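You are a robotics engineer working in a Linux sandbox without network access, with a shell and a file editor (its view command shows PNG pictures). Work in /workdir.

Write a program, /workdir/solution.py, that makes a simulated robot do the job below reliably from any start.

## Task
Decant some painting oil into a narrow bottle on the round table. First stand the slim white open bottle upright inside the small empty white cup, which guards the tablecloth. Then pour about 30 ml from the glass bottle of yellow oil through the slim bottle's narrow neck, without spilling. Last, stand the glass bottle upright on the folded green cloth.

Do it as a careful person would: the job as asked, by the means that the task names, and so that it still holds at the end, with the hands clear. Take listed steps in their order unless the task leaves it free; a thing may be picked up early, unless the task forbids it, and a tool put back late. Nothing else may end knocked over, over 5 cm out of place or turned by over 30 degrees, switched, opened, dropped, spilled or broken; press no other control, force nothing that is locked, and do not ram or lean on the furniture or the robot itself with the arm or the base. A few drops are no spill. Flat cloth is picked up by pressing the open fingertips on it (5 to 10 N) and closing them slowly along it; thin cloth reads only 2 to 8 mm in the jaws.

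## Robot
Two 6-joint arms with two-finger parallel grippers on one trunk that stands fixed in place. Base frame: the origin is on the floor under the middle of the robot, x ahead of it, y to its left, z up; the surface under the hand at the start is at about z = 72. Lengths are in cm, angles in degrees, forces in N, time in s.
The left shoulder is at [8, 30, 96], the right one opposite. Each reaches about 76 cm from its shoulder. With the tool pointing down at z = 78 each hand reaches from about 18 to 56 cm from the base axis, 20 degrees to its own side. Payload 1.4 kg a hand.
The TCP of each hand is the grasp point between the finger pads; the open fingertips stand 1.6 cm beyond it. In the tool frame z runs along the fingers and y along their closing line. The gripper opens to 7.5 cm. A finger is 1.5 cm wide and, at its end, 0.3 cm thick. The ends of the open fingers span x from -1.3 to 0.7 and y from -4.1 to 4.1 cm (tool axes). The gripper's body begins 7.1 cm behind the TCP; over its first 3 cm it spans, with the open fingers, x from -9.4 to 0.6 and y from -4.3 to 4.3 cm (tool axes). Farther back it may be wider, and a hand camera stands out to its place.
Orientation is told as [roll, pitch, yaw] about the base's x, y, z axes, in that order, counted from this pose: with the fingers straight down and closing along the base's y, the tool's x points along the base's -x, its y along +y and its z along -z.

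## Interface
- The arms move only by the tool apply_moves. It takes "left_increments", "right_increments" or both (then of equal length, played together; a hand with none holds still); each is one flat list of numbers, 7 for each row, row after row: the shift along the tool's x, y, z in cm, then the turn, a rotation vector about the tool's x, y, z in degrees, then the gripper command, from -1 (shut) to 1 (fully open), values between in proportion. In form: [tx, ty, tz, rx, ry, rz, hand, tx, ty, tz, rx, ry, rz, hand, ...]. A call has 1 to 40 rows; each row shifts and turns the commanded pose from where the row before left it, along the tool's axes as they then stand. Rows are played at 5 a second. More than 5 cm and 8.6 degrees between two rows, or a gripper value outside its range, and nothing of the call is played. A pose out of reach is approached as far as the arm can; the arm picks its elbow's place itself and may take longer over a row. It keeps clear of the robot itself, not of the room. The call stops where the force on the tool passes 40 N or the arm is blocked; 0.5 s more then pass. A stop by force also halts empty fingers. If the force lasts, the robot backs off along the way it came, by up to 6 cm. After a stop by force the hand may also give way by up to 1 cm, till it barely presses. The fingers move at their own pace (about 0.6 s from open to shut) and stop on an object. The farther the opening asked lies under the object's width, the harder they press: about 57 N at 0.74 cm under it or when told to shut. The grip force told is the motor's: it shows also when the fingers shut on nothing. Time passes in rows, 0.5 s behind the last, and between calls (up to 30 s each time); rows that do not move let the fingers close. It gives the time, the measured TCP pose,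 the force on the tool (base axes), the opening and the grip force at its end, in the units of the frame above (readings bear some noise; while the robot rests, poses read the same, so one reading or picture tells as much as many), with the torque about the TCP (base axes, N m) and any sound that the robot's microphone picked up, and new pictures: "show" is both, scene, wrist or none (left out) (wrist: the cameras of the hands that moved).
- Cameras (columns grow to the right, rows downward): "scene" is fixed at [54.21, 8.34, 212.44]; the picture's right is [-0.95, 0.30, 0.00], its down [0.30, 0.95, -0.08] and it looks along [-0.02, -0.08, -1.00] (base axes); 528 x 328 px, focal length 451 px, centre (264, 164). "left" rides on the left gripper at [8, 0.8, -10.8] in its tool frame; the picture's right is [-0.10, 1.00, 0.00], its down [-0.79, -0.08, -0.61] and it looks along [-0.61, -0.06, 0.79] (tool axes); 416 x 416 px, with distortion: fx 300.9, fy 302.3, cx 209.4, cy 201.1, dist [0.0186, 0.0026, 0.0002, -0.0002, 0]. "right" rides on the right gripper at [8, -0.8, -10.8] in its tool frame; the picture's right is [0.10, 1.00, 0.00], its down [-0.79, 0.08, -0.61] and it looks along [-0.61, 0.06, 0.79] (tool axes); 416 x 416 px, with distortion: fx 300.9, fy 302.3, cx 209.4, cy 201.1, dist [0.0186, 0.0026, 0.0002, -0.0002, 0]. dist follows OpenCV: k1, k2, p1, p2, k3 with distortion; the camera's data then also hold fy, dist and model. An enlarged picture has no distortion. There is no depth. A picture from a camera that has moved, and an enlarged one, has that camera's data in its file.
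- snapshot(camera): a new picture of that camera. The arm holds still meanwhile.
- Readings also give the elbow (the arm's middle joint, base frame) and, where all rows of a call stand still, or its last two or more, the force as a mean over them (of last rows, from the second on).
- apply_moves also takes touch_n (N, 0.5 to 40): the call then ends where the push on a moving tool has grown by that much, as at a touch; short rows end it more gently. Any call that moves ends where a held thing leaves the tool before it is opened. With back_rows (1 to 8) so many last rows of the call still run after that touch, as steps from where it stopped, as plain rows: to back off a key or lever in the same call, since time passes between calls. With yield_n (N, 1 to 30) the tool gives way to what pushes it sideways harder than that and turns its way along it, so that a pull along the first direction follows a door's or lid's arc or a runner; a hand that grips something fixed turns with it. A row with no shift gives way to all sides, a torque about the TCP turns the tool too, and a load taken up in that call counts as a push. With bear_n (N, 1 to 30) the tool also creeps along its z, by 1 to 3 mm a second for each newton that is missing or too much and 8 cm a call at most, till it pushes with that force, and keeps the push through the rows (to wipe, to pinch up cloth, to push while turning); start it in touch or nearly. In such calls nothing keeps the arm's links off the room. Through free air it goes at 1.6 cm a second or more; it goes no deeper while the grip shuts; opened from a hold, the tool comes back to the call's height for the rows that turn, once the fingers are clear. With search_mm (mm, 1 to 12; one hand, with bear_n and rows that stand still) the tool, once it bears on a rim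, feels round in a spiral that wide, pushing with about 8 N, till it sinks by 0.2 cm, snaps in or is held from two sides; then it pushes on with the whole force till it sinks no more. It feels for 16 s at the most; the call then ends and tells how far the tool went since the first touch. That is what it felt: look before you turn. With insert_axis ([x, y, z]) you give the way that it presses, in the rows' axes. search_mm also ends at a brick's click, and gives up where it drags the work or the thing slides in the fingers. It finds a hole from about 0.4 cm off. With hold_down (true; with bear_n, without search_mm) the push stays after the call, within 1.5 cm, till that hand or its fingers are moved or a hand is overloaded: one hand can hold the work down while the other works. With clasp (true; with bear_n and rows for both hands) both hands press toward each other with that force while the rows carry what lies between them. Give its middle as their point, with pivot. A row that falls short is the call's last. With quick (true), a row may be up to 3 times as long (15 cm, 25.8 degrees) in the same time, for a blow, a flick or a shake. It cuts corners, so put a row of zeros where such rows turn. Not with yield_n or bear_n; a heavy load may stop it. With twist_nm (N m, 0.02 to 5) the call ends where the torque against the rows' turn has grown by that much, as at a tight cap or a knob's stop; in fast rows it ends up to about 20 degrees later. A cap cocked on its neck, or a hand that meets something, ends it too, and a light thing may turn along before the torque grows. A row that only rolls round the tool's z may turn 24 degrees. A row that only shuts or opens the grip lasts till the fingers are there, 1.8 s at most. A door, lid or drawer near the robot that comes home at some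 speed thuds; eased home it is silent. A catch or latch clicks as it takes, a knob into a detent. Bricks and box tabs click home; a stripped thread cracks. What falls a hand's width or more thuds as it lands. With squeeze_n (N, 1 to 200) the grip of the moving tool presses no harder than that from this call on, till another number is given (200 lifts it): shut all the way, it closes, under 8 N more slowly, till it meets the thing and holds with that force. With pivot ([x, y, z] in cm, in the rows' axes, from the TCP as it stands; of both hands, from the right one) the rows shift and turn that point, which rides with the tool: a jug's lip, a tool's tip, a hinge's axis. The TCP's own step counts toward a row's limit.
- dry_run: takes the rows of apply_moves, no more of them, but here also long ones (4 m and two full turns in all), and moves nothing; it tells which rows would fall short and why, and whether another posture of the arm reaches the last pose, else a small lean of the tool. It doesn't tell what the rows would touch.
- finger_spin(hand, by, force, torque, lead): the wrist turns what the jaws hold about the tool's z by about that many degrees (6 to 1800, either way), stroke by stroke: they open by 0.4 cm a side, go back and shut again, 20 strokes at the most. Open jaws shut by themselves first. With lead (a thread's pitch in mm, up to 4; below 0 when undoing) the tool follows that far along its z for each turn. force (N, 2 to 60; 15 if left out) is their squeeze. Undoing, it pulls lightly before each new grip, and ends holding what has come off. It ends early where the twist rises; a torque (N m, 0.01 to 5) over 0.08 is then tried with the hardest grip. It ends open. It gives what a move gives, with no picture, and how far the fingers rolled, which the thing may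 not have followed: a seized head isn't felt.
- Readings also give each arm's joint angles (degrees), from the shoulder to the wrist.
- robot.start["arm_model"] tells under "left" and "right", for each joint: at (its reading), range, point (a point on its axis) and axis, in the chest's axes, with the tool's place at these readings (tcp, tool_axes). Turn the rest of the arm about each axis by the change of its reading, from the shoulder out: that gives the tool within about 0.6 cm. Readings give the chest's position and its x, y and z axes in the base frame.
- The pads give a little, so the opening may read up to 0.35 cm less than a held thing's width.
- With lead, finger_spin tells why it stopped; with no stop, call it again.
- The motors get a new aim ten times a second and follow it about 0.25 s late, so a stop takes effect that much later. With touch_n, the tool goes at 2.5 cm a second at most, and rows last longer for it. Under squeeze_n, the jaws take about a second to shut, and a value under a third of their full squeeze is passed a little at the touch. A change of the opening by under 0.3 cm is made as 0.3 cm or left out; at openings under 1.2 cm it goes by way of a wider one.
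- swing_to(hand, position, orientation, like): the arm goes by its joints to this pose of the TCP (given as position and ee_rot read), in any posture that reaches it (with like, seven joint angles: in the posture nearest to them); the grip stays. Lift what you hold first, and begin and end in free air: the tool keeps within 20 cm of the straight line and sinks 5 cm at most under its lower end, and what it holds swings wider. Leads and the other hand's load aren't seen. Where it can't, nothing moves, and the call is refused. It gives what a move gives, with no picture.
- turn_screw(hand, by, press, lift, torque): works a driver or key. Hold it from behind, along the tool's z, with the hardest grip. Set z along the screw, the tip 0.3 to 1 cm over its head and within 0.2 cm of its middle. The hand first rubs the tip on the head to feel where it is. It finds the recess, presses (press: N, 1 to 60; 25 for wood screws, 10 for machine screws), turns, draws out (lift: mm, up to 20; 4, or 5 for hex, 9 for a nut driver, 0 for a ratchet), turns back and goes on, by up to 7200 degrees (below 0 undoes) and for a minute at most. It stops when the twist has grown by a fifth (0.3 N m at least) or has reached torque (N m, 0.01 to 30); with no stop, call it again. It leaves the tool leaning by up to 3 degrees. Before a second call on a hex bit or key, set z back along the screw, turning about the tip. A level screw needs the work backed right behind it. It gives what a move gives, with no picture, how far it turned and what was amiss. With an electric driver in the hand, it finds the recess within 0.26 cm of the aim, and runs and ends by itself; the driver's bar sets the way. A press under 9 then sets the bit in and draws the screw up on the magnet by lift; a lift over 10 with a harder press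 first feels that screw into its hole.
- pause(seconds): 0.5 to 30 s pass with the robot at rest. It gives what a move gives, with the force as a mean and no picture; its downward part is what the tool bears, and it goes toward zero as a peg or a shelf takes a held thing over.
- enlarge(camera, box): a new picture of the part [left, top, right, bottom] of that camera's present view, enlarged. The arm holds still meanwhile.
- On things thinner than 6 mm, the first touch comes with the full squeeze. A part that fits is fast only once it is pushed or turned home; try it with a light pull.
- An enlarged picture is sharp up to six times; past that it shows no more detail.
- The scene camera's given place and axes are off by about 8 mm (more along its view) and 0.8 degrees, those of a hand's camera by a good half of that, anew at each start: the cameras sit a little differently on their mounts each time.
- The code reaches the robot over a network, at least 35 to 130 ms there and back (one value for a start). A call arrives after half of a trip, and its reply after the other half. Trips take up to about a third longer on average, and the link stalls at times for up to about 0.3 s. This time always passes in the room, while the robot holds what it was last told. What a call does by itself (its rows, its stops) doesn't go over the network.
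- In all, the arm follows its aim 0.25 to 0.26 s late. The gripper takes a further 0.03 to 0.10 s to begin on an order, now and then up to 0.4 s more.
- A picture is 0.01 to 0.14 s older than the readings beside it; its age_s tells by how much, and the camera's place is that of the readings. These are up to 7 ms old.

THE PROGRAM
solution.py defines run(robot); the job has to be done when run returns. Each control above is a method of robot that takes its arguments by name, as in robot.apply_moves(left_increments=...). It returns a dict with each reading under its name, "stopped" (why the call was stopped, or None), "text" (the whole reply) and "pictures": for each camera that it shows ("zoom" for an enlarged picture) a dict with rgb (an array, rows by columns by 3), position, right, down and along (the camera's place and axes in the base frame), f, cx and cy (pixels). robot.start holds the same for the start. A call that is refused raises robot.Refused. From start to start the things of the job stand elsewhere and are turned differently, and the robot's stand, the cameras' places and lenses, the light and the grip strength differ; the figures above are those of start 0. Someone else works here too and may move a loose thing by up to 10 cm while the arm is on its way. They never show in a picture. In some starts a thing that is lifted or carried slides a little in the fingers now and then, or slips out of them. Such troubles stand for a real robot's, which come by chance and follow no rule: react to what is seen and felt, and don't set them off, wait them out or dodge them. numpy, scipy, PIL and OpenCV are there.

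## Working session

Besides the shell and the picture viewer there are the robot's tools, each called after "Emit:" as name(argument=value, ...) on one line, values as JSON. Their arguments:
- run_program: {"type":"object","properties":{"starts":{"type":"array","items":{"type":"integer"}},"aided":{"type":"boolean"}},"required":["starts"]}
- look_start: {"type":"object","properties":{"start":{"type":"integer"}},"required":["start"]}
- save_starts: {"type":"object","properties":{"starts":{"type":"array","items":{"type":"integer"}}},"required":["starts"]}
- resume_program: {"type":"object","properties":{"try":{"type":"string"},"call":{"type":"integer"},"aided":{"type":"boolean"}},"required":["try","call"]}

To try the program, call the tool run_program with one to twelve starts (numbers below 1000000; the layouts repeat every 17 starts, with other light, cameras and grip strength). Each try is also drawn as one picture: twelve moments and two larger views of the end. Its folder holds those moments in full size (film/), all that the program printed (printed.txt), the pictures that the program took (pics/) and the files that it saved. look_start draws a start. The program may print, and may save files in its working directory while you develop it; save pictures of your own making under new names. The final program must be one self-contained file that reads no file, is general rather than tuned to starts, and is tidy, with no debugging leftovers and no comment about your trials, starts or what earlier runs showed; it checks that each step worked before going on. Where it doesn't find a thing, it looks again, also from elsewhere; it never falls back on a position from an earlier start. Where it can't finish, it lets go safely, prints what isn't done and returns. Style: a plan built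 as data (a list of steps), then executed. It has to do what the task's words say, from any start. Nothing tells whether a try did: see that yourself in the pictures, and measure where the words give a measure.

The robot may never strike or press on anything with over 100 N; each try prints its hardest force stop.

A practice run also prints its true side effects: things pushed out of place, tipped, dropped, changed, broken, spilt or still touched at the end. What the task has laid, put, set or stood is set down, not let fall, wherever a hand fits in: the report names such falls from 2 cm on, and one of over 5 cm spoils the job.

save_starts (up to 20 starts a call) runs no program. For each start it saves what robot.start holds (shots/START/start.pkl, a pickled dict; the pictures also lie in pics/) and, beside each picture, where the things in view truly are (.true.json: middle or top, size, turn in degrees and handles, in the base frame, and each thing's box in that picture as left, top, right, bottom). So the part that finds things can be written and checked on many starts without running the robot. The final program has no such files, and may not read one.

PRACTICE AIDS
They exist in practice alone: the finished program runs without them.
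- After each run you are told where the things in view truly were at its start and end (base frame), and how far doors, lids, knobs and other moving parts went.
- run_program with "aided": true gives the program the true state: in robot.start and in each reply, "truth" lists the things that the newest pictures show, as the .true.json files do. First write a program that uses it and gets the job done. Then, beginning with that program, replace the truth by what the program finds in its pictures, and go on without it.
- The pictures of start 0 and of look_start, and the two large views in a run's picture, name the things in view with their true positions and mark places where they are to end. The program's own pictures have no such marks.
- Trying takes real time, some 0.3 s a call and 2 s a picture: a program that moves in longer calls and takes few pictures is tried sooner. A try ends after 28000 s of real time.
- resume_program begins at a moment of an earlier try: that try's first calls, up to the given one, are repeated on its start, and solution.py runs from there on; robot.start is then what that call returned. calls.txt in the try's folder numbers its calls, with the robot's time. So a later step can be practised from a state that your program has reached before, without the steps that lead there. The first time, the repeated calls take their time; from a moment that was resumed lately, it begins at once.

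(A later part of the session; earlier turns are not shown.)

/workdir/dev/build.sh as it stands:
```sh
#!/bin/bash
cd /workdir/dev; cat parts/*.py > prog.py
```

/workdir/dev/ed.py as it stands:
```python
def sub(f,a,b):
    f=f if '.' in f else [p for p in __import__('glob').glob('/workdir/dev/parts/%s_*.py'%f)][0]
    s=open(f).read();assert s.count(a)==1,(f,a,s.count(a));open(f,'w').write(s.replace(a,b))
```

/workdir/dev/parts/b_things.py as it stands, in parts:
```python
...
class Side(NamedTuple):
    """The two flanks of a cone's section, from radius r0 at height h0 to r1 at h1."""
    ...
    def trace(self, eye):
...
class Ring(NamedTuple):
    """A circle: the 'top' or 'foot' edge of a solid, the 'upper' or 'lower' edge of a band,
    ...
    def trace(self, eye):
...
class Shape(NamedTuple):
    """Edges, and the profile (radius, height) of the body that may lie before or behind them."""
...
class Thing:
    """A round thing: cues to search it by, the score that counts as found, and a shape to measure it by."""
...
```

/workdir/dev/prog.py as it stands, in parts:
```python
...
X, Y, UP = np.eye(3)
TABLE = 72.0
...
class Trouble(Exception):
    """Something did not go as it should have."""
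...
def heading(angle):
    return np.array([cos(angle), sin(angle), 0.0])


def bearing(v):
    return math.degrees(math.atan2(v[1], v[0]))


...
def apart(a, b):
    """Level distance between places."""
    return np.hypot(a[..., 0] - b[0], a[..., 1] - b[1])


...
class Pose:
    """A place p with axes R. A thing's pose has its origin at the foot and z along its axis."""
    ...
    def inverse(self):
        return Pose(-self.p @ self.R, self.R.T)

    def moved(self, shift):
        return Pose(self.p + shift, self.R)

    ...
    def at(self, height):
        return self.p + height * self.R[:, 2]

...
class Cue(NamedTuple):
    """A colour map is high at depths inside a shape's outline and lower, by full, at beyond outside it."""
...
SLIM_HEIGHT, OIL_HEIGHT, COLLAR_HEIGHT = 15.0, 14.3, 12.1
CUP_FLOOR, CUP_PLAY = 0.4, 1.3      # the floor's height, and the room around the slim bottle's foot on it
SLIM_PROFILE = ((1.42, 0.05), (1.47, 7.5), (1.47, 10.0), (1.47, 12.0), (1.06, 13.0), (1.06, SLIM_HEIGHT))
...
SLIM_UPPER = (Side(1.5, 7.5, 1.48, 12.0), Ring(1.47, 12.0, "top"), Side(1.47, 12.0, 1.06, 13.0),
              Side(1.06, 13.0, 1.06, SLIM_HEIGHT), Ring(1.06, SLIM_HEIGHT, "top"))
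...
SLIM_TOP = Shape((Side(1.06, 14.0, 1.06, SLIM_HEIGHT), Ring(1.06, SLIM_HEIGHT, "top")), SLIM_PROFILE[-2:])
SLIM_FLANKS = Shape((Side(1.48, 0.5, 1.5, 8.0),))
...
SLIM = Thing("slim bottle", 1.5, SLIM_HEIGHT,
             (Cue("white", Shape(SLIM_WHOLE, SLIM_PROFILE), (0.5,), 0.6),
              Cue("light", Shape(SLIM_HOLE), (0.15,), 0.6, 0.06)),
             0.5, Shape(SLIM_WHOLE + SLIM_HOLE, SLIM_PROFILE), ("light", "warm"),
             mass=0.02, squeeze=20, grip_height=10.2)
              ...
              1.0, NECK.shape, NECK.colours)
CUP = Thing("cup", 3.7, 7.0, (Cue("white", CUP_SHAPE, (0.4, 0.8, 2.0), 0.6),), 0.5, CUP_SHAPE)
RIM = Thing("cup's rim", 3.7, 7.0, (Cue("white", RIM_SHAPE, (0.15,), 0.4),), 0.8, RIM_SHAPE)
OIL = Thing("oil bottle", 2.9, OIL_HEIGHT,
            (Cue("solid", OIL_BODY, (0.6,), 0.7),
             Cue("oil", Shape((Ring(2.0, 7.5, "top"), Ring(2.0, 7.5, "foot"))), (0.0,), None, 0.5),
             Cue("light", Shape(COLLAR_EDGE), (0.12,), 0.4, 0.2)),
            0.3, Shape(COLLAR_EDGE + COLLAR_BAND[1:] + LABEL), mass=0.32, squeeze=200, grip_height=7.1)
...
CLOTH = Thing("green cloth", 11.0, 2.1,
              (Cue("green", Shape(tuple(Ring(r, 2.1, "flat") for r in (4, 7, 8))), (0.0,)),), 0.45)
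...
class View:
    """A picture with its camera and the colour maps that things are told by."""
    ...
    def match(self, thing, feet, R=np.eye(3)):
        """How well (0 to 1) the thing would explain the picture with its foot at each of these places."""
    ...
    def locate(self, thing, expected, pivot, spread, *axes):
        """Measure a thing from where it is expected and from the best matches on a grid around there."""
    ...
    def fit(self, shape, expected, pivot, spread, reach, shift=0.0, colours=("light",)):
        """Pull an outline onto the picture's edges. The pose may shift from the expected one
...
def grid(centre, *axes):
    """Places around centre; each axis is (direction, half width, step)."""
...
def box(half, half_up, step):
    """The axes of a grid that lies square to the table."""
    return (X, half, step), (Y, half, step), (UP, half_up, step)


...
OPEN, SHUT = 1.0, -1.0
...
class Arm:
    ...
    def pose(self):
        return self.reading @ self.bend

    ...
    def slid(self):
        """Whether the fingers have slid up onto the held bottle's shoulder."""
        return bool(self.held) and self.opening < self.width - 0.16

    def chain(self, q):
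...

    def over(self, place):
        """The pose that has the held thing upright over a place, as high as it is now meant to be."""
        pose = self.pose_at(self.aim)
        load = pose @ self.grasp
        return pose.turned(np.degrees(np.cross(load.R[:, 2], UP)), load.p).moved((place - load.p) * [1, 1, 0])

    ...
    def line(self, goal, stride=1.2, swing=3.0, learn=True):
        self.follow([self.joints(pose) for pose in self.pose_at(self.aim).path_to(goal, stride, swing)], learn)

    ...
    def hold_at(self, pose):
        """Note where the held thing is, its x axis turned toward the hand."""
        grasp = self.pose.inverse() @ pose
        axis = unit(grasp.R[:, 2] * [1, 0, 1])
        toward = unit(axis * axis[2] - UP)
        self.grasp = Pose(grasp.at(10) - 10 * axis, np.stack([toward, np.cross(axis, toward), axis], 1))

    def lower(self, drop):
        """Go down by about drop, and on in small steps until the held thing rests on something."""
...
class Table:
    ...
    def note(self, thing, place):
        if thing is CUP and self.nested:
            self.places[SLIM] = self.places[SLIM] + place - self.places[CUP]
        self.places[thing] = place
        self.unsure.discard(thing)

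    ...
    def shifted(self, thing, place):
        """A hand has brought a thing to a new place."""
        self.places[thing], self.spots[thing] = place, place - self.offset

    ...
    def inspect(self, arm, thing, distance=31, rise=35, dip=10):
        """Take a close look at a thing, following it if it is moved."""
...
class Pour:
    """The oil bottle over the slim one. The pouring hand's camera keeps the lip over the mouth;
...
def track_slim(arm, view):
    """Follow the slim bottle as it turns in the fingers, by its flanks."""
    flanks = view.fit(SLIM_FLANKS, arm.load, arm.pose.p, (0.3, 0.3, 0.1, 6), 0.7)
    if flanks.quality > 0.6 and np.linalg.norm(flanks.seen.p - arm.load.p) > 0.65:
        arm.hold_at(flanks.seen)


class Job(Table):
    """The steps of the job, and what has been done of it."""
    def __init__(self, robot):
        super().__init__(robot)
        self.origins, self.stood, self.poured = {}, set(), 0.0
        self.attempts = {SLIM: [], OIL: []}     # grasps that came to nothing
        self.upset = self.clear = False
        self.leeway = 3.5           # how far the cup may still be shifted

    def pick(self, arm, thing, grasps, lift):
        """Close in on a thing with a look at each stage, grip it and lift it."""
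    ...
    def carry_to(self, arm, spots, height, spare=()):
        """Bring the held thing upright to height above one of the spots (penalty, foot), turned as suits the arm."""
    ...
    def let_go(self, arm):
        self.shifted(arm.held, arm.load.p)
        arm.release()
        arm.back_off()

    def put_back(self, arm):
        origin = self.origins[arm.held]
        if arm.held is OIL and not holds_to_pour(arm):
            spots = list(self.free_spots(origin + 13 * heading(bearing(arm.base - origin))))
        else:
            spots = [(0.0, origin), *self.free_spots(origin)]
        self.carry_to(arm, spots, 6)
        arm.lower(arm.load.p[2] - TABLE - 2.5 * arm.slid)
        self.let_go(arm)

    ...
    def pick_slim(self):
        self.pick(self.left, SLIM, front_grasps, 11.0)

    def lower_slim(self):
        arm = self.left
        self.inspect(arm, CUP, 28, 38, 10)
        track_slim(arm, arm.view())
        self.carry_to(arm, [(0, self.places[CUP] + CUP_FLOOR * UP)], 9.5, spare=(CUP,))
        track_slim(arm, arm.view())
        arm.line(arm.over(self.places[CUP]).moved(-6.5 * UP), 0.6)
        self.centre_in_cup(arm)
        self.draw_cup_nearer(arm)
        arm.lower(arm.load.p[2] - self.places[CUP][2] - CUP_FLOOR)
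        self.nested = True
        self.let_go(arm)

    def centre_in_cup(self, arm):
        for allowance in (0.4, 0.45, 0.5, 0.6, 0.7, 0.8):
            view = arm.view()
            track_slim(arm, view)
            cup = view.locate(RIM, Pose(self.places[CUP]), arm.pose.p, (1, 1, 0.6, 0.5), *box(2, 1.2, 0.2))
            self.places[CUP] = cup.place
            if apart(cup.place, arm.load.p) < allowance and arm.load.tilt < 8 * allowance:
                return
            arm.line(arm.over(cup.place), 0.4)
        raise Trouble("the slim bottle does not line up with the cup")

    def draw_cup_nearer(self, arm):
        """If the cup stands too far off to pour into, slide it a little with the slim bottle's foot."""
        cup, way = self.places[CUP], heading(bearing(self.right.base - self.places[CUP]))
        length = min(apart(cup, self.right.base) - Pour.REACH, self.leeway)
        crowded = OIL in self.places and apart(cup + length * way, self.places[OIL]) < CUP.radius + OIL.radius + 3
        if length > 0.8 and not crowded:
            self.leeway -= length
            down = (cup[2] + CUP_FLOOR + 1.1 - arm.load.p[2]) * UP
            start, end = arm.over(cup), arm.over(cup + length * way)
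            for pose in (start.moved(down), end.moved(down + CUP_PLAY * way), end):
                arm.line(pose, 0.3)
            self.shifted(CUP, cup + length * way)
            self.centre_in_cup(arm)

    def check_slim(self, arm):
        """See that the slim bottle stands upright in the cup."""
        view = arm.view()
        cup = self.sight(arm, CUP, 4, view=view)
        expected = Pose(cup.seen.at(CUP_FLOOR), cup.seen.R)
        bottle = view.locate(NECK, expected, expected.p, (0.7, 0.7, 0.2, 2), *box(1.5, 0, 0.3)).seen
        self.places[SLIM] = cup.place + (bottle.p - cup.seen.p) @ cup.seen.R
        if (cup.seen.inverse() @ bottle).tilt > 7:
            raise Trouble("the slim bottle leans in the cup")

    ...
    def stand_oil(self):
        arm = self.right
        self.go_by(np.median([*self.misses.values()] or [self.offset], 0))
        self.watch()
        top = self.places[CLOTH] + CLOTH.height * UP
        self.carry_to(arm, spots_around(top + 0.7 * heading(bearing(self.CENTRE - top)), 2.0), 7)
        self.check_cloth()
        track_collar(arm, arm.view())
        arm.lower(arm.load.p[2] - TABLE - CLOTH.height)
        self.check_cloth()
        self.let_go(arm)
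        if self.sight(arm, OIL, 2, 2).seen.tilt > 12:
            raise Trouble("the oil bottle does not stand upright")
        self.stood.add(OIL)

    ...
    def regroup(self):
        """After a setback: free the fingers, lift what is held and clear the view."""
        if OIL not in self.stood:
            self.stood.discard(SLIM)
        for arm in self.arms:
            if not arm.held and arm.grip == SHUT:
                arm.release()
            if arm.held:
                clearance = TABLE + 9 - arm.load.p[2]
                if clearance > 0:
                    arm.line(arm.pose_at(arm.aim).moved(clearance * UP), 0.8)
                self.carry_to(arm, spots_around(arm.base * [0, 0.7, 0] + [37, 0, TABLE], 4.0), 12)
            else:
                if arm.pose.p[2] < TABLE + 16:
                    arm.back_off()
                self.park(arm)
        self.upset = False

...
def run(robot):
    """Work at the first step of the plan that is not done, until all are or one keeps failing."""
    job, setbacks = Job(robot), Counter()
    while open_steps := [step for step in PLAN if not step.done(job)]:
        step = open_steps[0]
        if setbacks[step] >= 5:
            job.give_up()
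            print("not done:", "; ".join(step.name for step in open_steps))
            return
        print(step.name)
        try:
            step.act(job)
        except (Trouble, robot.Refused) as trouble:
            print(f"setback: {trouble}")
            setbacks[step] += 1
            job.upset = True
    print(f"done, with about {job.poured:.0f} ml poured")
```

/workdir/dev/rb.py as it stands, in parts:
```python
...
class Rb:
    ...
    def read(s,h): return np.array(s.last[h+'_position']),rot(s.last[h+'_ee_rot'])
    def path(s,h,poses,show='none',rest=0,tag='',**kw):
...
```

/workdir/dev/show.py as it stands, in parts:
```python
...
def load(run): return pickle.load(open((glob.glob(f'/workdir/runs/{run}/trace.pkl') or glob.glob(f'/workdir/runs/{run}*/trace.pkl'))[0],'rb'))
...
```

View /workdir/dev/m.png

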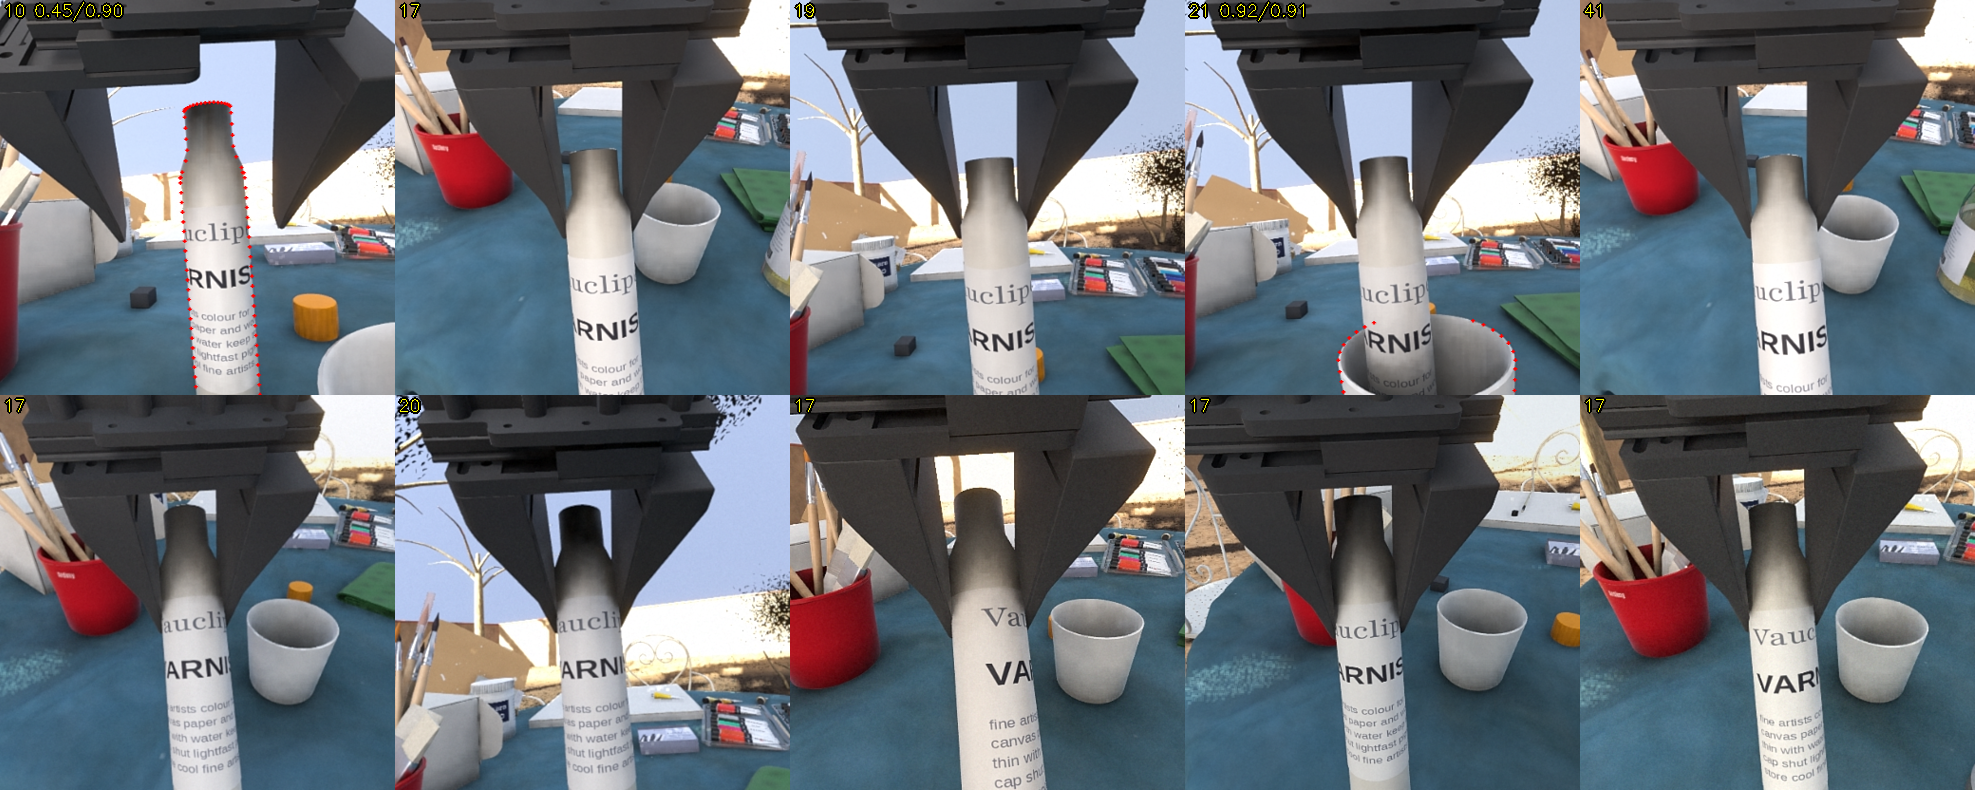

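```bash
cd /workdir/dev; cat > t_held.py <<'E'
import glob,pickle,os,re,sys,dataclasses
from show import *
np.set_printoptions(suppress=True,precision=2,linewidth=200)
def cam(v): return Pose(v.eye,v.axes.T)
if not os.path.exists('/tmp/held.pkl'):
    S=[]
    for f in sorted(glob.glob('/workdir/runs/0[2-3]*/trace.pkl')):
        txt=open(f[:-3]+'txt').read();ns=set(int(x) for x in re.findall(r'^(\d+) t\d+   flanks',txt,re.M))
        if not ns: continue
        rel=None
        for r in pickle.load(open(f,'rb')):
            ms=[m for m in r['marks'] if m.get('thing')=='SLIM']
            if ms: rel=cam(View(r['pic'],Pose(*r['corr']))).inverse()@Pose(*ms[0]['seen'])
            if r['n'] in ns and rel is not None and r['pic']['rgb'].shape[1]==416:
                B=cam(View(r['pic'],Pose(*r['corr'])))@rel
                S.append(dict(tag=f.split('/')[-2].replace('_start','/'),n=r['n'],pic=r['pic'],corr=r['corr'],B=(B.p,B.R)))
    pickle.dump(S,open('/tmp/held.pkl','wb'))
S=pickle.load(open('/tmp/held.pkl','rb'));print(len(S))
H=SLIM_HEIGHT
CAP=Shape((Ring(1.06,H,'top'),),SLIM_PROFILE[-2:])
NARROW=Shape((Side(1.06,13.0,1.06,H),),SLIM_PROFILE[-2:])
TH=Thing('top',1.5,H,(Cue('dark',CAP,(0.1,),0.1,0.1),Cue('dark',NARROW,(0.15,),0.15,0.1)),1.0,Shape(SLIM_UPPER[2:],SLIM_PROFILE),('dark',))
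last=None
for s in S:
    v=View(s['pic'],Pose(*s['corr']));B=Pose(*s['B'])
    if B.tilt>14: continue
    fl=v.fit(SLIM_FLANKS,B,B.at(10.2),(0.3,0.3,0.1,6),0.7);B=fl.seen
    d=np.arange(-4,1.5,0.05);sc=v.match(TH,B.p+d[:,None]*B.R[:,2],B.R);k=sc.argmax();o=sc[np.abs(d-d[k])>0.5].max()
    if s['tag']!=last: print('\n'+s['tag'],end=' ');last=s['tag']
    print('%.1f(%.1f/%.1f)'%(d[k],sc[k],o),end=' ')
E
python t_held.py
```

```text
185

020/0 0.0(0.8/0.0) 0.0(0.8/0.0) 
020/4 0.7(0.9/0.4) 0.7(0.9/0.3) 
022/17 -0.3(0.9/0.0) 
023/17 0.7(0.9/0.0) 
024/17 0.5(0.9/0.0) 
025/105 0.4(0.9/0.2) 
025/109 0.0(0.9/0.0) 0.0(0.9/0.0) 0.0(0.9/0.0) 
025/110 0.3(0.9/0.3) 
025/111 -0.3(0.8/0.0) 
025/112 -0.1(0.9/0.0) 
025/118 -0.9(0.8/0.0) 
026/109 0.6(0.9/0.2) 
026/111 -0.2(0.8/0.0) 
026/112 -0.2(0.9/0.0) 
026/118 0.1(0.8/0.0) 
028/103 -0.6(0.9/0.0) -0.6(0.9/0.0) 
028/104 0.1(0.9/0.0) 0.1(0.9/0.0) 
028/107 -0.5(0.9/0.0) 
028/108 1.0(0.1/0.0) 1.0(0.1/0.0) 
028/114 -0.6(0.9/0.0) 
028/115 -0.2(0.9/0.3) 0.2(0.9/0.4) 
028/116 1.0(0.9/0.0) 1.0(0.9/0.0) 
028/117 -0.1(0.9/0.0) -0.1(0.9/0.0) 
029/103 -0.5(0.9/0.0) -0.5(0.9/0.0) 
032/103 -0.2(0.8/0.0) -0.2(0.8/0.0) 
032/120 -0.1(0.9/0.0) -0.1(0.9/0.0) 
032/121 0.3(0.9/0.0) 0.3(0.9/0.0) 0.3(0.9/0.0) 0.3(0.9/0.0) 0.3(0.9/0.0) 0.3(0.9/0.0) 
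034/1 -0.6(0.8/0.0) 
034/112 -0.3(0.9/0.0) 
034/120 0.4(0.9/0.0) 0.4(0.9/0.0) 
034/137 -1.0(0.8/0.0) -1.1(0.8/0.0) 
035/112 -0.1(0.9/0.0) -0.1(0.9/0.0) -0.1(0.9/0.0) 
035/128 -0.2(0.9/0.0) -0.2(0.9/0.0) 
035/135 -2.6(0.8/0.0) -2.6(0.8/0.0) -2.8(0.8/0.0) -2.9(0.8/0.0) -2.9(0.8/0.0) 
036/125 -1.6(0.1/0.0) -1.5(0.1/0.0) 
036/131 -0.4(0.9/0.0) 
036/132 0.1(0.9/0.3) -0.0(0.9/0.3) 
036/135 -0.1(0.9/0.0) -0.1(0.9/0.0) -0.1(0.9/0.0) 
037/121 0.3(0.9/0.0) 0.6(0.9/0.0) 0.3(0.9/0.0) 0.3(0.9/0.0) 0.3(0.9/0.0) 0.3(0.9/0.0) 
037/130 -0.1(0.9/0.3) -0.1(0.9/0.2) 0.2(0.9/0.4) -0.1(0.9/0.2) -0.1(0.9/0.3) -0.1(0.9/0.3) 
038/140 0.4(0.9/0.4) 0.1(0.9/0.3) 0.0(0.9/0.3) 
038/141 0.0(0.9/0.0) 0.0(0.9/0.0) 
038/143 0.0(0.9/0.0) 0.0(0.9/0.2) 0.0(0.9/0.0) 
038/144 -0.1(0.9/0.2) -0.1(0.9/0.3) -0.1(0.9/0.2) 
038/145 0.0(0.9/0.0) 0.0(0.9/0.0) 0.0(0.9/0.0) 
038/146 0.0(0.9/0.0) -0.1(0.9/0.0) -0.1(0.9/0.0) -0.1(0.9/0.0) 
038/147 -0.1(0.9/0.2) -0.1(0.9/0.2) -0.1(0.9/0.2) 
038/150 -2.2(0.7/0.0) -2.2(0.9/0.0) -2.2(0.8/0.0) -2.1(0.8/0.0) -2.1(0.8/0.0) -2.1(0.8/0.0) -2.1(0.8/0.0) -2.2(0.7/0.0) -2.1(0.8/0.0) 
038/151 -0.1(0.9/0.0) -0.2(0.9/0.0) -0.2(0.9/0.0) 
038/152 -0.0(0.9/0.0) -0.1(0.9/0.0) -0.1(0.9/0.0) -0.1(0.9/0.0) 
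038/153 -0.9(0.9/0.0) -0.9(0.8/0.0) -0.9(0.9/0.0) 
038/156 0.3(0.9/0.2) -0.0(0.9/0.1) -0.0(0.9/0.1) 
```

```bash
cd /workdir/dev; cat > t_held2.py <<'E'
import pickle
from show import *
np.set_printoptions(suppress=True,precision=2,linewidth=200)
S=pickle.load(open('/tmp/held.pkl','rb'));H=SLIM_HEIGHT
CAP=Shape((Ring(1.06,H,'top'),),SLIM_PROFILE[-2:])
VAR={'cap':(Cue('dark',CAP,(0.1,),0.1,0.1),),'top':(Cue('dark',SLIM_TOP,(0.12,),0.12,0.1),),'top2':(Cue('dark',SLIM_TOP,(0.2,),0.2,0.1),)}
R={}
for s in S:
    v=View(s['pic'],Pose(*s['corr']));B=Pose(*s['B']);up=B.tilt<14
    B=v.fit(SLIM_FLANKS,B,B.at(10.2),(0.3,0.3,0.1,6),0.7).seen
    d=np.arange(-4,1.5,0.1)
    for n,c in VAR.items():
        sc=v.match(Thing('',1,1,c,1),B.p+d[:,None]*B.R[:,2],B.R);k=sc.argmax();R.setdefault((n,bool(up)),[]).append((sc[k],sc[np.abs(d-d[k])>0.5].max(),d[k],s['tag'],s['n']))
for k,a in R.items():
    x=np.array([r[:3] for r in a]);print(k,len(a),'best',np.percentile(x[:,0],[0,5,50]),'other',np.percentile(x[:,1],[50,95,100]),[(r[3],r[4],round(float(r[0]),2),round(float(r[2]),1)) for r in sorted(a)[:4]])
E
python t_held2.py
```

```text
('cap', False) 61 best [0.19 0.57 0.85] other [0.18 0.53 0.65] [('026/111', 17, 0.19, 0.5), ('028/108', 17, 0.39, 1.0), ('028/104', 17, 0.49, 0.2), ('020/0', 17, 0.57, 0.1)]
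('top', False) 61 best [0.36 0.55 1.  ] other [0.51 0.64 0.65] [('028/108', 17, 0.36, 1.0), ('036/125', 17, 0.38, -1.1), ('026/111', 17, 0.44, 0.0), ('038/150', 41, 0.55, -0.4)]
('top2', False) 61 best [0.36 0.57 1.  ] other [0.47 0.88 1.  ] [('036/125', 17, 0.36, -1.1), ('026/111', 17, 0.38, -1.1), ('038/150', 41, 0.55, -0.4), ('028/108', 17, 0.57, 1.2)]
('cap', True) 124 best [0.53 0.84 0.86] other [0.14 0.45 0.52] [('036/125', 22, 0.53, -1.5), ('036/125', 20, 0.56, -1.6), ('038/150', 45, 0.76, -2.0), ('025/111', 21, 0.81, -0.3)]
('top', True) 124 best [0.27 0.98 1.  ] other [0.52 0.73 0.75] [('036/125', 20, 0.27, -1.5), ('036/125', 22, 0.29, -1.5), ('028/108', 22, 0.7, 1.0), ('028/108', 20, 0.71, 1.0)]
('top2', True) 124 best [0.24 0.99 1.  ] other [0.47 1.   1.  ] [('036/125', 20, 0.24, -1.5), ('036/125', 22, 0.27, -1.6), ('038/150', 19, 0.92, -2.1), ('038/150', 43, 0.94, -2.0)]
```

```bash
cd /workdir/dev; cat > /tmp/e.py <<'E'
from ed import sub
sub('b','''CUP = Thing("cup"''','''TIP = Thing("slim bottle's top edge", 1.5, SLIM_HEIGHT,
            (Cue("dark", SLIM_TOP._replace(edges=SLIM_TOP.edges[1:]), (0.1,), 0.1, 0.1),), 0.5)
CUP = Thing("cup"''')
sub('d','''        """Whether the fingers have slid up onto the held bottle's shoulder."""
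        return bool(self.held) and self.opening < self.width - 0.16
''','''        """Whether the fingers have slid up to the held bottle's shoulder."""
        if not self.held:
            return False
        return self.opening < self.width - 0.16 or self.grasp.inverse().p[2] > self.held.grip_height + 1.4
''')
sub('d','''    def over(self, place):
        """The pose that has the held thing upright over a place, as high as it is now meant to be."""
''','''    def holding(self, foot):
        """The nearest pose that has the held thing upright with its foot at this place."""
''')
sub('d','''.moved((place - load.p) * [1, 1, 0])''','''.moved(foot - load.p)''')
sub('g','''    """Follow the slim bottle as it turns in the fingers, by its flanks."""
    flanks = view.fit(SLIM_FLANKS, arm.load, arm.pose.p, (0.3, 0.3, 0.1, 6), 0.7)
    if flanks.quality > 0.6 and np.linalg.norm(flanks.seen.p - arm.load.p) > 0.65:
        arm.hold_at(flanks.seen)
''','''    """Follow the upright slim bottle as it turns and slides in the fingers, by its flanks and its top."""
    flanks = view.fit(SLIM_FLANKS, arm.load, arm.pose.p, (0.3, 0.3, 0.1, 6), 0.7)
    bottle = flanks.seen if flanks.quality > 0.6 else arm.load
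    feet = grid(bottle.at(-1.5), (bottle.R[:, 2], 2.5, 0.1))
    scores = view.match(TIP, feet, bottle.R)
    if scores.max() > TIP.enough:
        bottle = Pose(feet[scores.argmax()], bottle.R)
    if np.linalg.norm(bottle.p - arm.load.p) > 0.65:
        arm.hold_at(bottle)
''')
sub('g','''        arm.lower(arm.load.p[2] - TABLE - 2.5 * arm.slid)
''','''        arm.lower(arm.load.p[2] - origin[2] - 2.2 * arm.slid)
''')
sub('g','''        self.pick(self.left, SLIM, front_grasps, 11.0)
''','''        self.pick(self.left, SLIM, front_grasps, 11.0)
        track_slim(self.left, self.left.view())

    def in_cup(self, height):
        return self.places[CUP] + (CUP_FLOOR + height) * UP
''')
s=open('parts/g_job.py').read()
a=s.index('    def lower_slim(self):');b=s.index('    def check_slim(')
s=s[:a]+'''    def lower_slim(self):
        arm = self.left
        self.inspect(arm, CUP, 28, 38, 10)
        self.note(CUP, np.array([*self.places[CUP][:2], self.origins[SLIM][2]]))
        self.carry_to(arm, [(0, self.in_cup(0))], 9.5, spare=(CUP,))
        track_slim(arm, arm.view())
        if arm.slid:
            raise Trouble("the slim bottle has slid in the fingers")
        for height in (8.5, 3.0):
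            arm.line(arm.holding(self.in_cup(height)), 0.6)
        self.centre_in_cup(arm)
        self.draw_cup_nearer(arm)
        arm.lower(arm.load.p[2] - self.in_cup(0)[2])
        self.nested = True
        self.let_go(arm)

    def centre_in_cup(self, arm):
        for allowance in (0.4, 0.45, 0.5, 0.6, 0.7, 0.8):
            view = arm.view()
            track_slim(arm, view)
            cup = view.locate(RIM, Pose(self.places[CUP]), arm.pose.p, (1, 1, 0.6, 0.5), *box(2, 1.2, 0.2))
            self.note(CUP, cup.place)
            if apart(cup.place, arm.load.p) < allowance and arm.load.tilt < 8 * allowance:
                return
            arm.line(arm.holding(self.in_cup(3.0)), 0.4)
        raise Trouble("the slim bottle does not line up with the cup")

    def draw_cup_nearer(self, arm):
        """If the cup stands too far off to pour into, slide it a little with the slim bottle's foot."""
        cup, way = self.places[CUP], heading(bearing(self.right.base - self.places[CUP]))
        length = min(apart(cup, self.right.base) - Pour.REACH, self.leeway)
        crowded = OIL in self.places and apart(cup + length * way, self.places[OIL]) < CUP.radius + OIL.radius + 3
        if length > 0.8 and not crowded:
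            self.leeway -= length
            for shift, height in ((0, 1.1), (length + CUP_PLAY, 1.1), (length, 3.0)):
                arm.line(arm.holding(self.in_cup(height) + shift * way), 0.3)
            self.shifted(CUP, cup + length * way)
            self.centre_in_cup(arm)

'''+s[b:]
open('parts/g_job.py','w').write(s)
sub('g','''        arm.lower(arm.load.p[2] - TABLE - CLOTH.height)
''','''        arm.lower(arm.load.p[2] - self.origins[OIL][2] - CLOTH.height)
''')
sub('g','''            if not arm.held and arm.grip == SHUT:
''','''            arm.trim[:] = 0
            if not arm.held and arm.grip == SHUT:
''')
sub('g','''clearance = TABLE + 9 - arm.load.p[2]''','''clearance = self.origins[arm.held][2] + 9.5 - arm.load.p[2]''')
sub('g','''        self.origins, self.stood, self.poured = {}, set(), 0.0
''','''        self.origins = {}                       # where each bottle stood, as the hand that took it has it
        self.stood, self.poured = set(), 0.0
''')
sub('g','''        self.leeway = 3.5           # how''','''        self.leeway = 3.5                       # how''')
sub('g','''    job, setbacks = Job(robot), Counter()
''','''    job, tries, setbacks = Job(robot), Counter(), Counter()
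''')
sub('g','''        if setbacks[step] >= 5:
''','''        tries[step] += 1
        if setbacks[step] >= 5 or tries[step] > 15:
''')
E
PYTHONPATH=. python /tmp/e.py; ./build.sh; awk 'length>120' prog.py; python brief.py 038 | grep -v '^   V\|CLOTH ch\|rest j4' | grep -v 'MOVED linseed' | awk '/=====/{skip=($2=="038_start150")} !skip' | cut -c1-200
```

```text
===== 038_start140 138 t216 150 15 58 grips 2.91@10.3 5.62@7.1
   q FINGERS 0.99@0/0.89 SLIM 0.82@8/0.24 CUP 0.87@52/0.77 RIM 0.62@23/0.42 NECK 0.88@35/0.55 OIL 0.85@39/0.43 COLLAR 0.77@104/0.60 MOUTH 0.76@80/0.75 BAND 0.91@62/0.77
   gap [-0.36  0.08  1.56] min [-0.5   0.02  1.19] max [-0.24  0.16  1.83] true-own [ 0.13  0.08  0.13 -1.16] first [ 0.11 -0.24  3.9 ]
===== 038_start141 130 t216 150 10 64 grips 2.93@10.4 5.74@6.7
   q FINGERS 0.99@0/0.98 SLIM 0.86@10/0.44 CUP 0.86@50/0.78 RIM 1.00@22/1.00 NECK 0.86@33/0.73 OIL 0.91@39/0.44 COLLAR 0.80@93/0.69 MOUTH 0.83@96/0.58 BAND 0.77@63/0.49
   gap [-0.42  0.05  1.47] min [-0.52 -0.13  1.21] max [-0.34  0.14  1.74] true-own [0.02 0.06 0.1  0.66] first [ 0.07 -0.39  3.66]
===== 038_start143 137 t228 160 5 64 grips 2.89@10.4 5.62@6.6
   q FINGERS 0.99@0/0.98 SLIM 0.91@10/0.34 CUP 0.81@16/0.81 RIM 1.00@22/1.00 NECK 0.92@36/0.69 OIL 0.84@44/0.48 COLLAR 0.83@79/0.63 MOUTH 0.77@71/0.57 BAND 0.89@83/0.89
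   gap [-0.26 -0.14  1.46] min [-0.45 -0.36  0.87] max [0.03 0.24 1.79] true-own [ 0.14 -0.16  0.1   0.46] first [-0.46  0.45  3.06]
===== 038_start144 138 t228 170 10 52 grips 2.93@10.4 5.74@7.1
   q FINGERS 0.97@0/0.93 SLIM 0.85@10/0.21 CUP 0.90@39/0.76 RIM 0.96@27/0.69 NECK 0.86@39/0.72 OIL 0.72@43/0.49 COLLAR 0.85@62/0.55 MOUTH 0.77@79/0.21 BAND 0.67@118/0.46
   gap [-0.34 -0.14  1.5 ] min [-0.52 -0.35  1.12] max [-0.05  0.04  1.94] true-own [ 0.14 -0.15  0.13 -0.26] first [0.18 0.16 3.47]
===== 038_start145 139 t210 150 5 64 grips 2.93@10.2 5.74@7.0
   q FINGERS 0.99@0/0.92 SLIM 0.87@10/0.46 CUP 0.89@36/0.80 RIM 0.99@24/1.00 NECK 0.88@36/0.67 OIL 0.90@44/0.48 COLLAR 0.78@120/0.71 MOUTH 0.76@70/0.45 BAND 0.81@69/0.73
   gap [-0.33  0.03  1.5 ] min [-0.45 -0.14  1.14] max [-0.19  0.18  1.94] true-own [ 0.12  0.04  0.08 -0.34] first [ 0.53 -0.28  3.6 ]
===== 038_start146 140 t222 155 10 64 grips 2.92@10.5 5.70@7.1
   24 t60 MOVED mixing cup [61.1 17.5 75.5] -> [59.3 16.2 75.5] tilt 0
   63 t140 SLID oil bottle [-0.31 -0.04  0.11] 0.08
   121 t185 SLID oil bottle [-0.34 -0.01 -0.05] 0.04
   130 t198 SLID oil bottle [0.02 0.07 0.32] 0.05
   q FINGERS 0.97@0/0.97 SLIM 0.91@10/0.46 CUP 0.90@59/0.79 RIM 1.00@22/1.00 NECK 0.92@40/0.86 OIL 0.88@48/0.35 COLLAR 0.76@121/0.22 MOUTH 0.87@78/0.51 BAND 0.78@110/0.55
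   gap [-0.53 -0.04  1.55] min [-0.69 -0.14  1.31] max [-0.4   0.08  1.93] true-own [-0.06 -0.02  0.09 -1.77] first [1.21 0.45 5.02]
===== 038_start147 149 t218 165 10 52 grips 2.91@10.5 5.75@7.2
   q FINGERS 0.95@0/0.94 SLIM 0.87@10/0.28 CUP 0.90@54/0.80 RIM 1.00@24/0.66 NECK 0.92@35/0.72 OIL 0.80@43/0.48 COLLAR 0.87@76/0.64 MOUTH 0.88@76/0.42 BAND 0.90@84/0.79
   gap [-0.36  0.01  1.6 ] min [-0.52 -0.16  1.33] max [-0.3   0.15  1.85] true-own [ 0.08  0.02  0.2  -1.26] first [-0.59 -0.58  4.37]
===== 038_start151 146 t213 160 10 52 grips 2.92@10.4 5.72@7.3
   q FINGERS 0.99@0/0.96 SLIM 0.76@10/0.54 CUP 0.87@53/0.77 RIM 1.00@22/1.00 NECK 0.87@36/0.66 OIL 0.62@40/0.40 COLLAR 0.80@102/0.65 MOUTH 0.76@123/0.83 BAND 0.84@100/0.83
   gap [-0.32 -0.24  1.61] min [-0.44 -0.33  1.19] max [-0.23 -0.17  1.81] true-own [ 0.14 -0.23  0.16 -0.5 ] first [-0.4  -0.09  2.57]
===== 038_start152 160 t236 150 10 64 grips 2.91@10.3 5.74@7.2
   24 t58 MOVED mixing cup [64.5 14.3 75.5] -> [61.9 12.7 75.5] tilt 0
   q FINGERS 0.96@0/0.95 SLIM 0.88@6/0.48 CUP 0.87@40/0.79 RIM 0.99@26/1.00 NECK 0.83@40/0.75 OIL 0.80@44/0.41 COLLAR 0.75@106/0.57 MOUTH 0.76@137/0.74 BAND 0.70@64/0.33
   gap [-0.44 -0.01  1.53] min [-0.6  -0.17  1.26] max [-0.27  0.12  1.88] true-own [0.02 0.01 0.11 0.82] first [-0.11 -0.53  4.63]
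===== 038_start153 142 t210 165 5 58 grips 2.90@10.2 5.74@7.0
   q FINGERS 0.96@0/0.96 SLIM 0.72@10/0.43 CUP 0.87@32/0.79 RIM 1.00@23/0.89 NECK 0.85@32/0.56 OIL 0.86@36/0.52 COLLAR 0.82@93/0.70 MOUTH 0.79@71/0.63 BAND 0.90@112/0.70
   gap [-0.31  0.02  1.52] min [-0.42 -0.13  1.33] max [-0.21  0.11  1.75] true-own [ 0.13  0.04  0.11 -0.48] first [0.5  0.48 4.09]
===== 038_start156 175 t306 175 5 52 grips 2.92@10.4 5.71@7.2 5.62@7.2
   79 t177 SLID oil bottle [0.1  0.14 0.07] 180.00
   q FINGERS 0.97@0/0.95 SLIM 0.87@10/0.37 CUP 0.89@35/0.76 RIM 0.92@21/0.76 NECK 0.77@35/0.64 OIL 0.79@50/0.05 COLLAR 0.87@136/0.53 MOUTH 0.77@102/0.23 BAND 0.80@137/0.49
   gap [-0.23  0.15  1.53] min [-0.3   0.06  1.26] max [-0.1   0.25  1.78] true-own [ 0.2   0.15  0.15 -0.68] first [0.92 0.06 4.48]
```

```bash
cd /workdir; ls dev; ls runs | tail -15; cat dev/build.sh; cat solution.py
```

```text
__pycache__
brief.py
build.sh
draw.py
e1.py
e2.py
e3.py
e4.py
e5.py
e6.py
e7.py
e8.py
ed.py
extra_mover.txt
fr.py
grid.py
gset.py
gz.py
harness.py
kin.py
m.png
m1.png
mont.py
multi.py
ov0.png
ov1.png
ov2.png
overview.py
parts
parts_v1
prog.py
prog_v1.py
rb.py
rect.py
replay.py
scan.py
show.py
sim.py
stub.py
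t_arm.py
t_band.py
t_cloth.py
t_clut.py
t_col.py
t_col2.py
t_col3.py
t_crop.py
t_fing.py
t_first.py
t_first2.py
t_first3.py
t_g2.py
t_g3.py
t_g4.py
t_g5.py
t_g6.py
t_g7.py
t_g8.py
t_gauge.py
t_grasp.py
t_harness.py
t_held.py
t_held2.py
t_left.py
t_level.py
t_mount.py
t_pour.py
t_put.py
t_reach.py
t_replay.py
t_scene.py
t_stance.py
t_strip.py
t_z.py
t_zlim.py
vol.py
zoom.py
036_start135
037_start121
037_start130
038_start140
038_start141
038_start143
038_start144
038_start145
038_start146
038_start147
038_start150
038_start151
038_start152
038_start153
038_start156
#!/bin/bash
cd /workdir/dev; cat parts/*.py > prog.py
import sys
sys.path.insert(0,'/workdir/dev')
from harness import run
```

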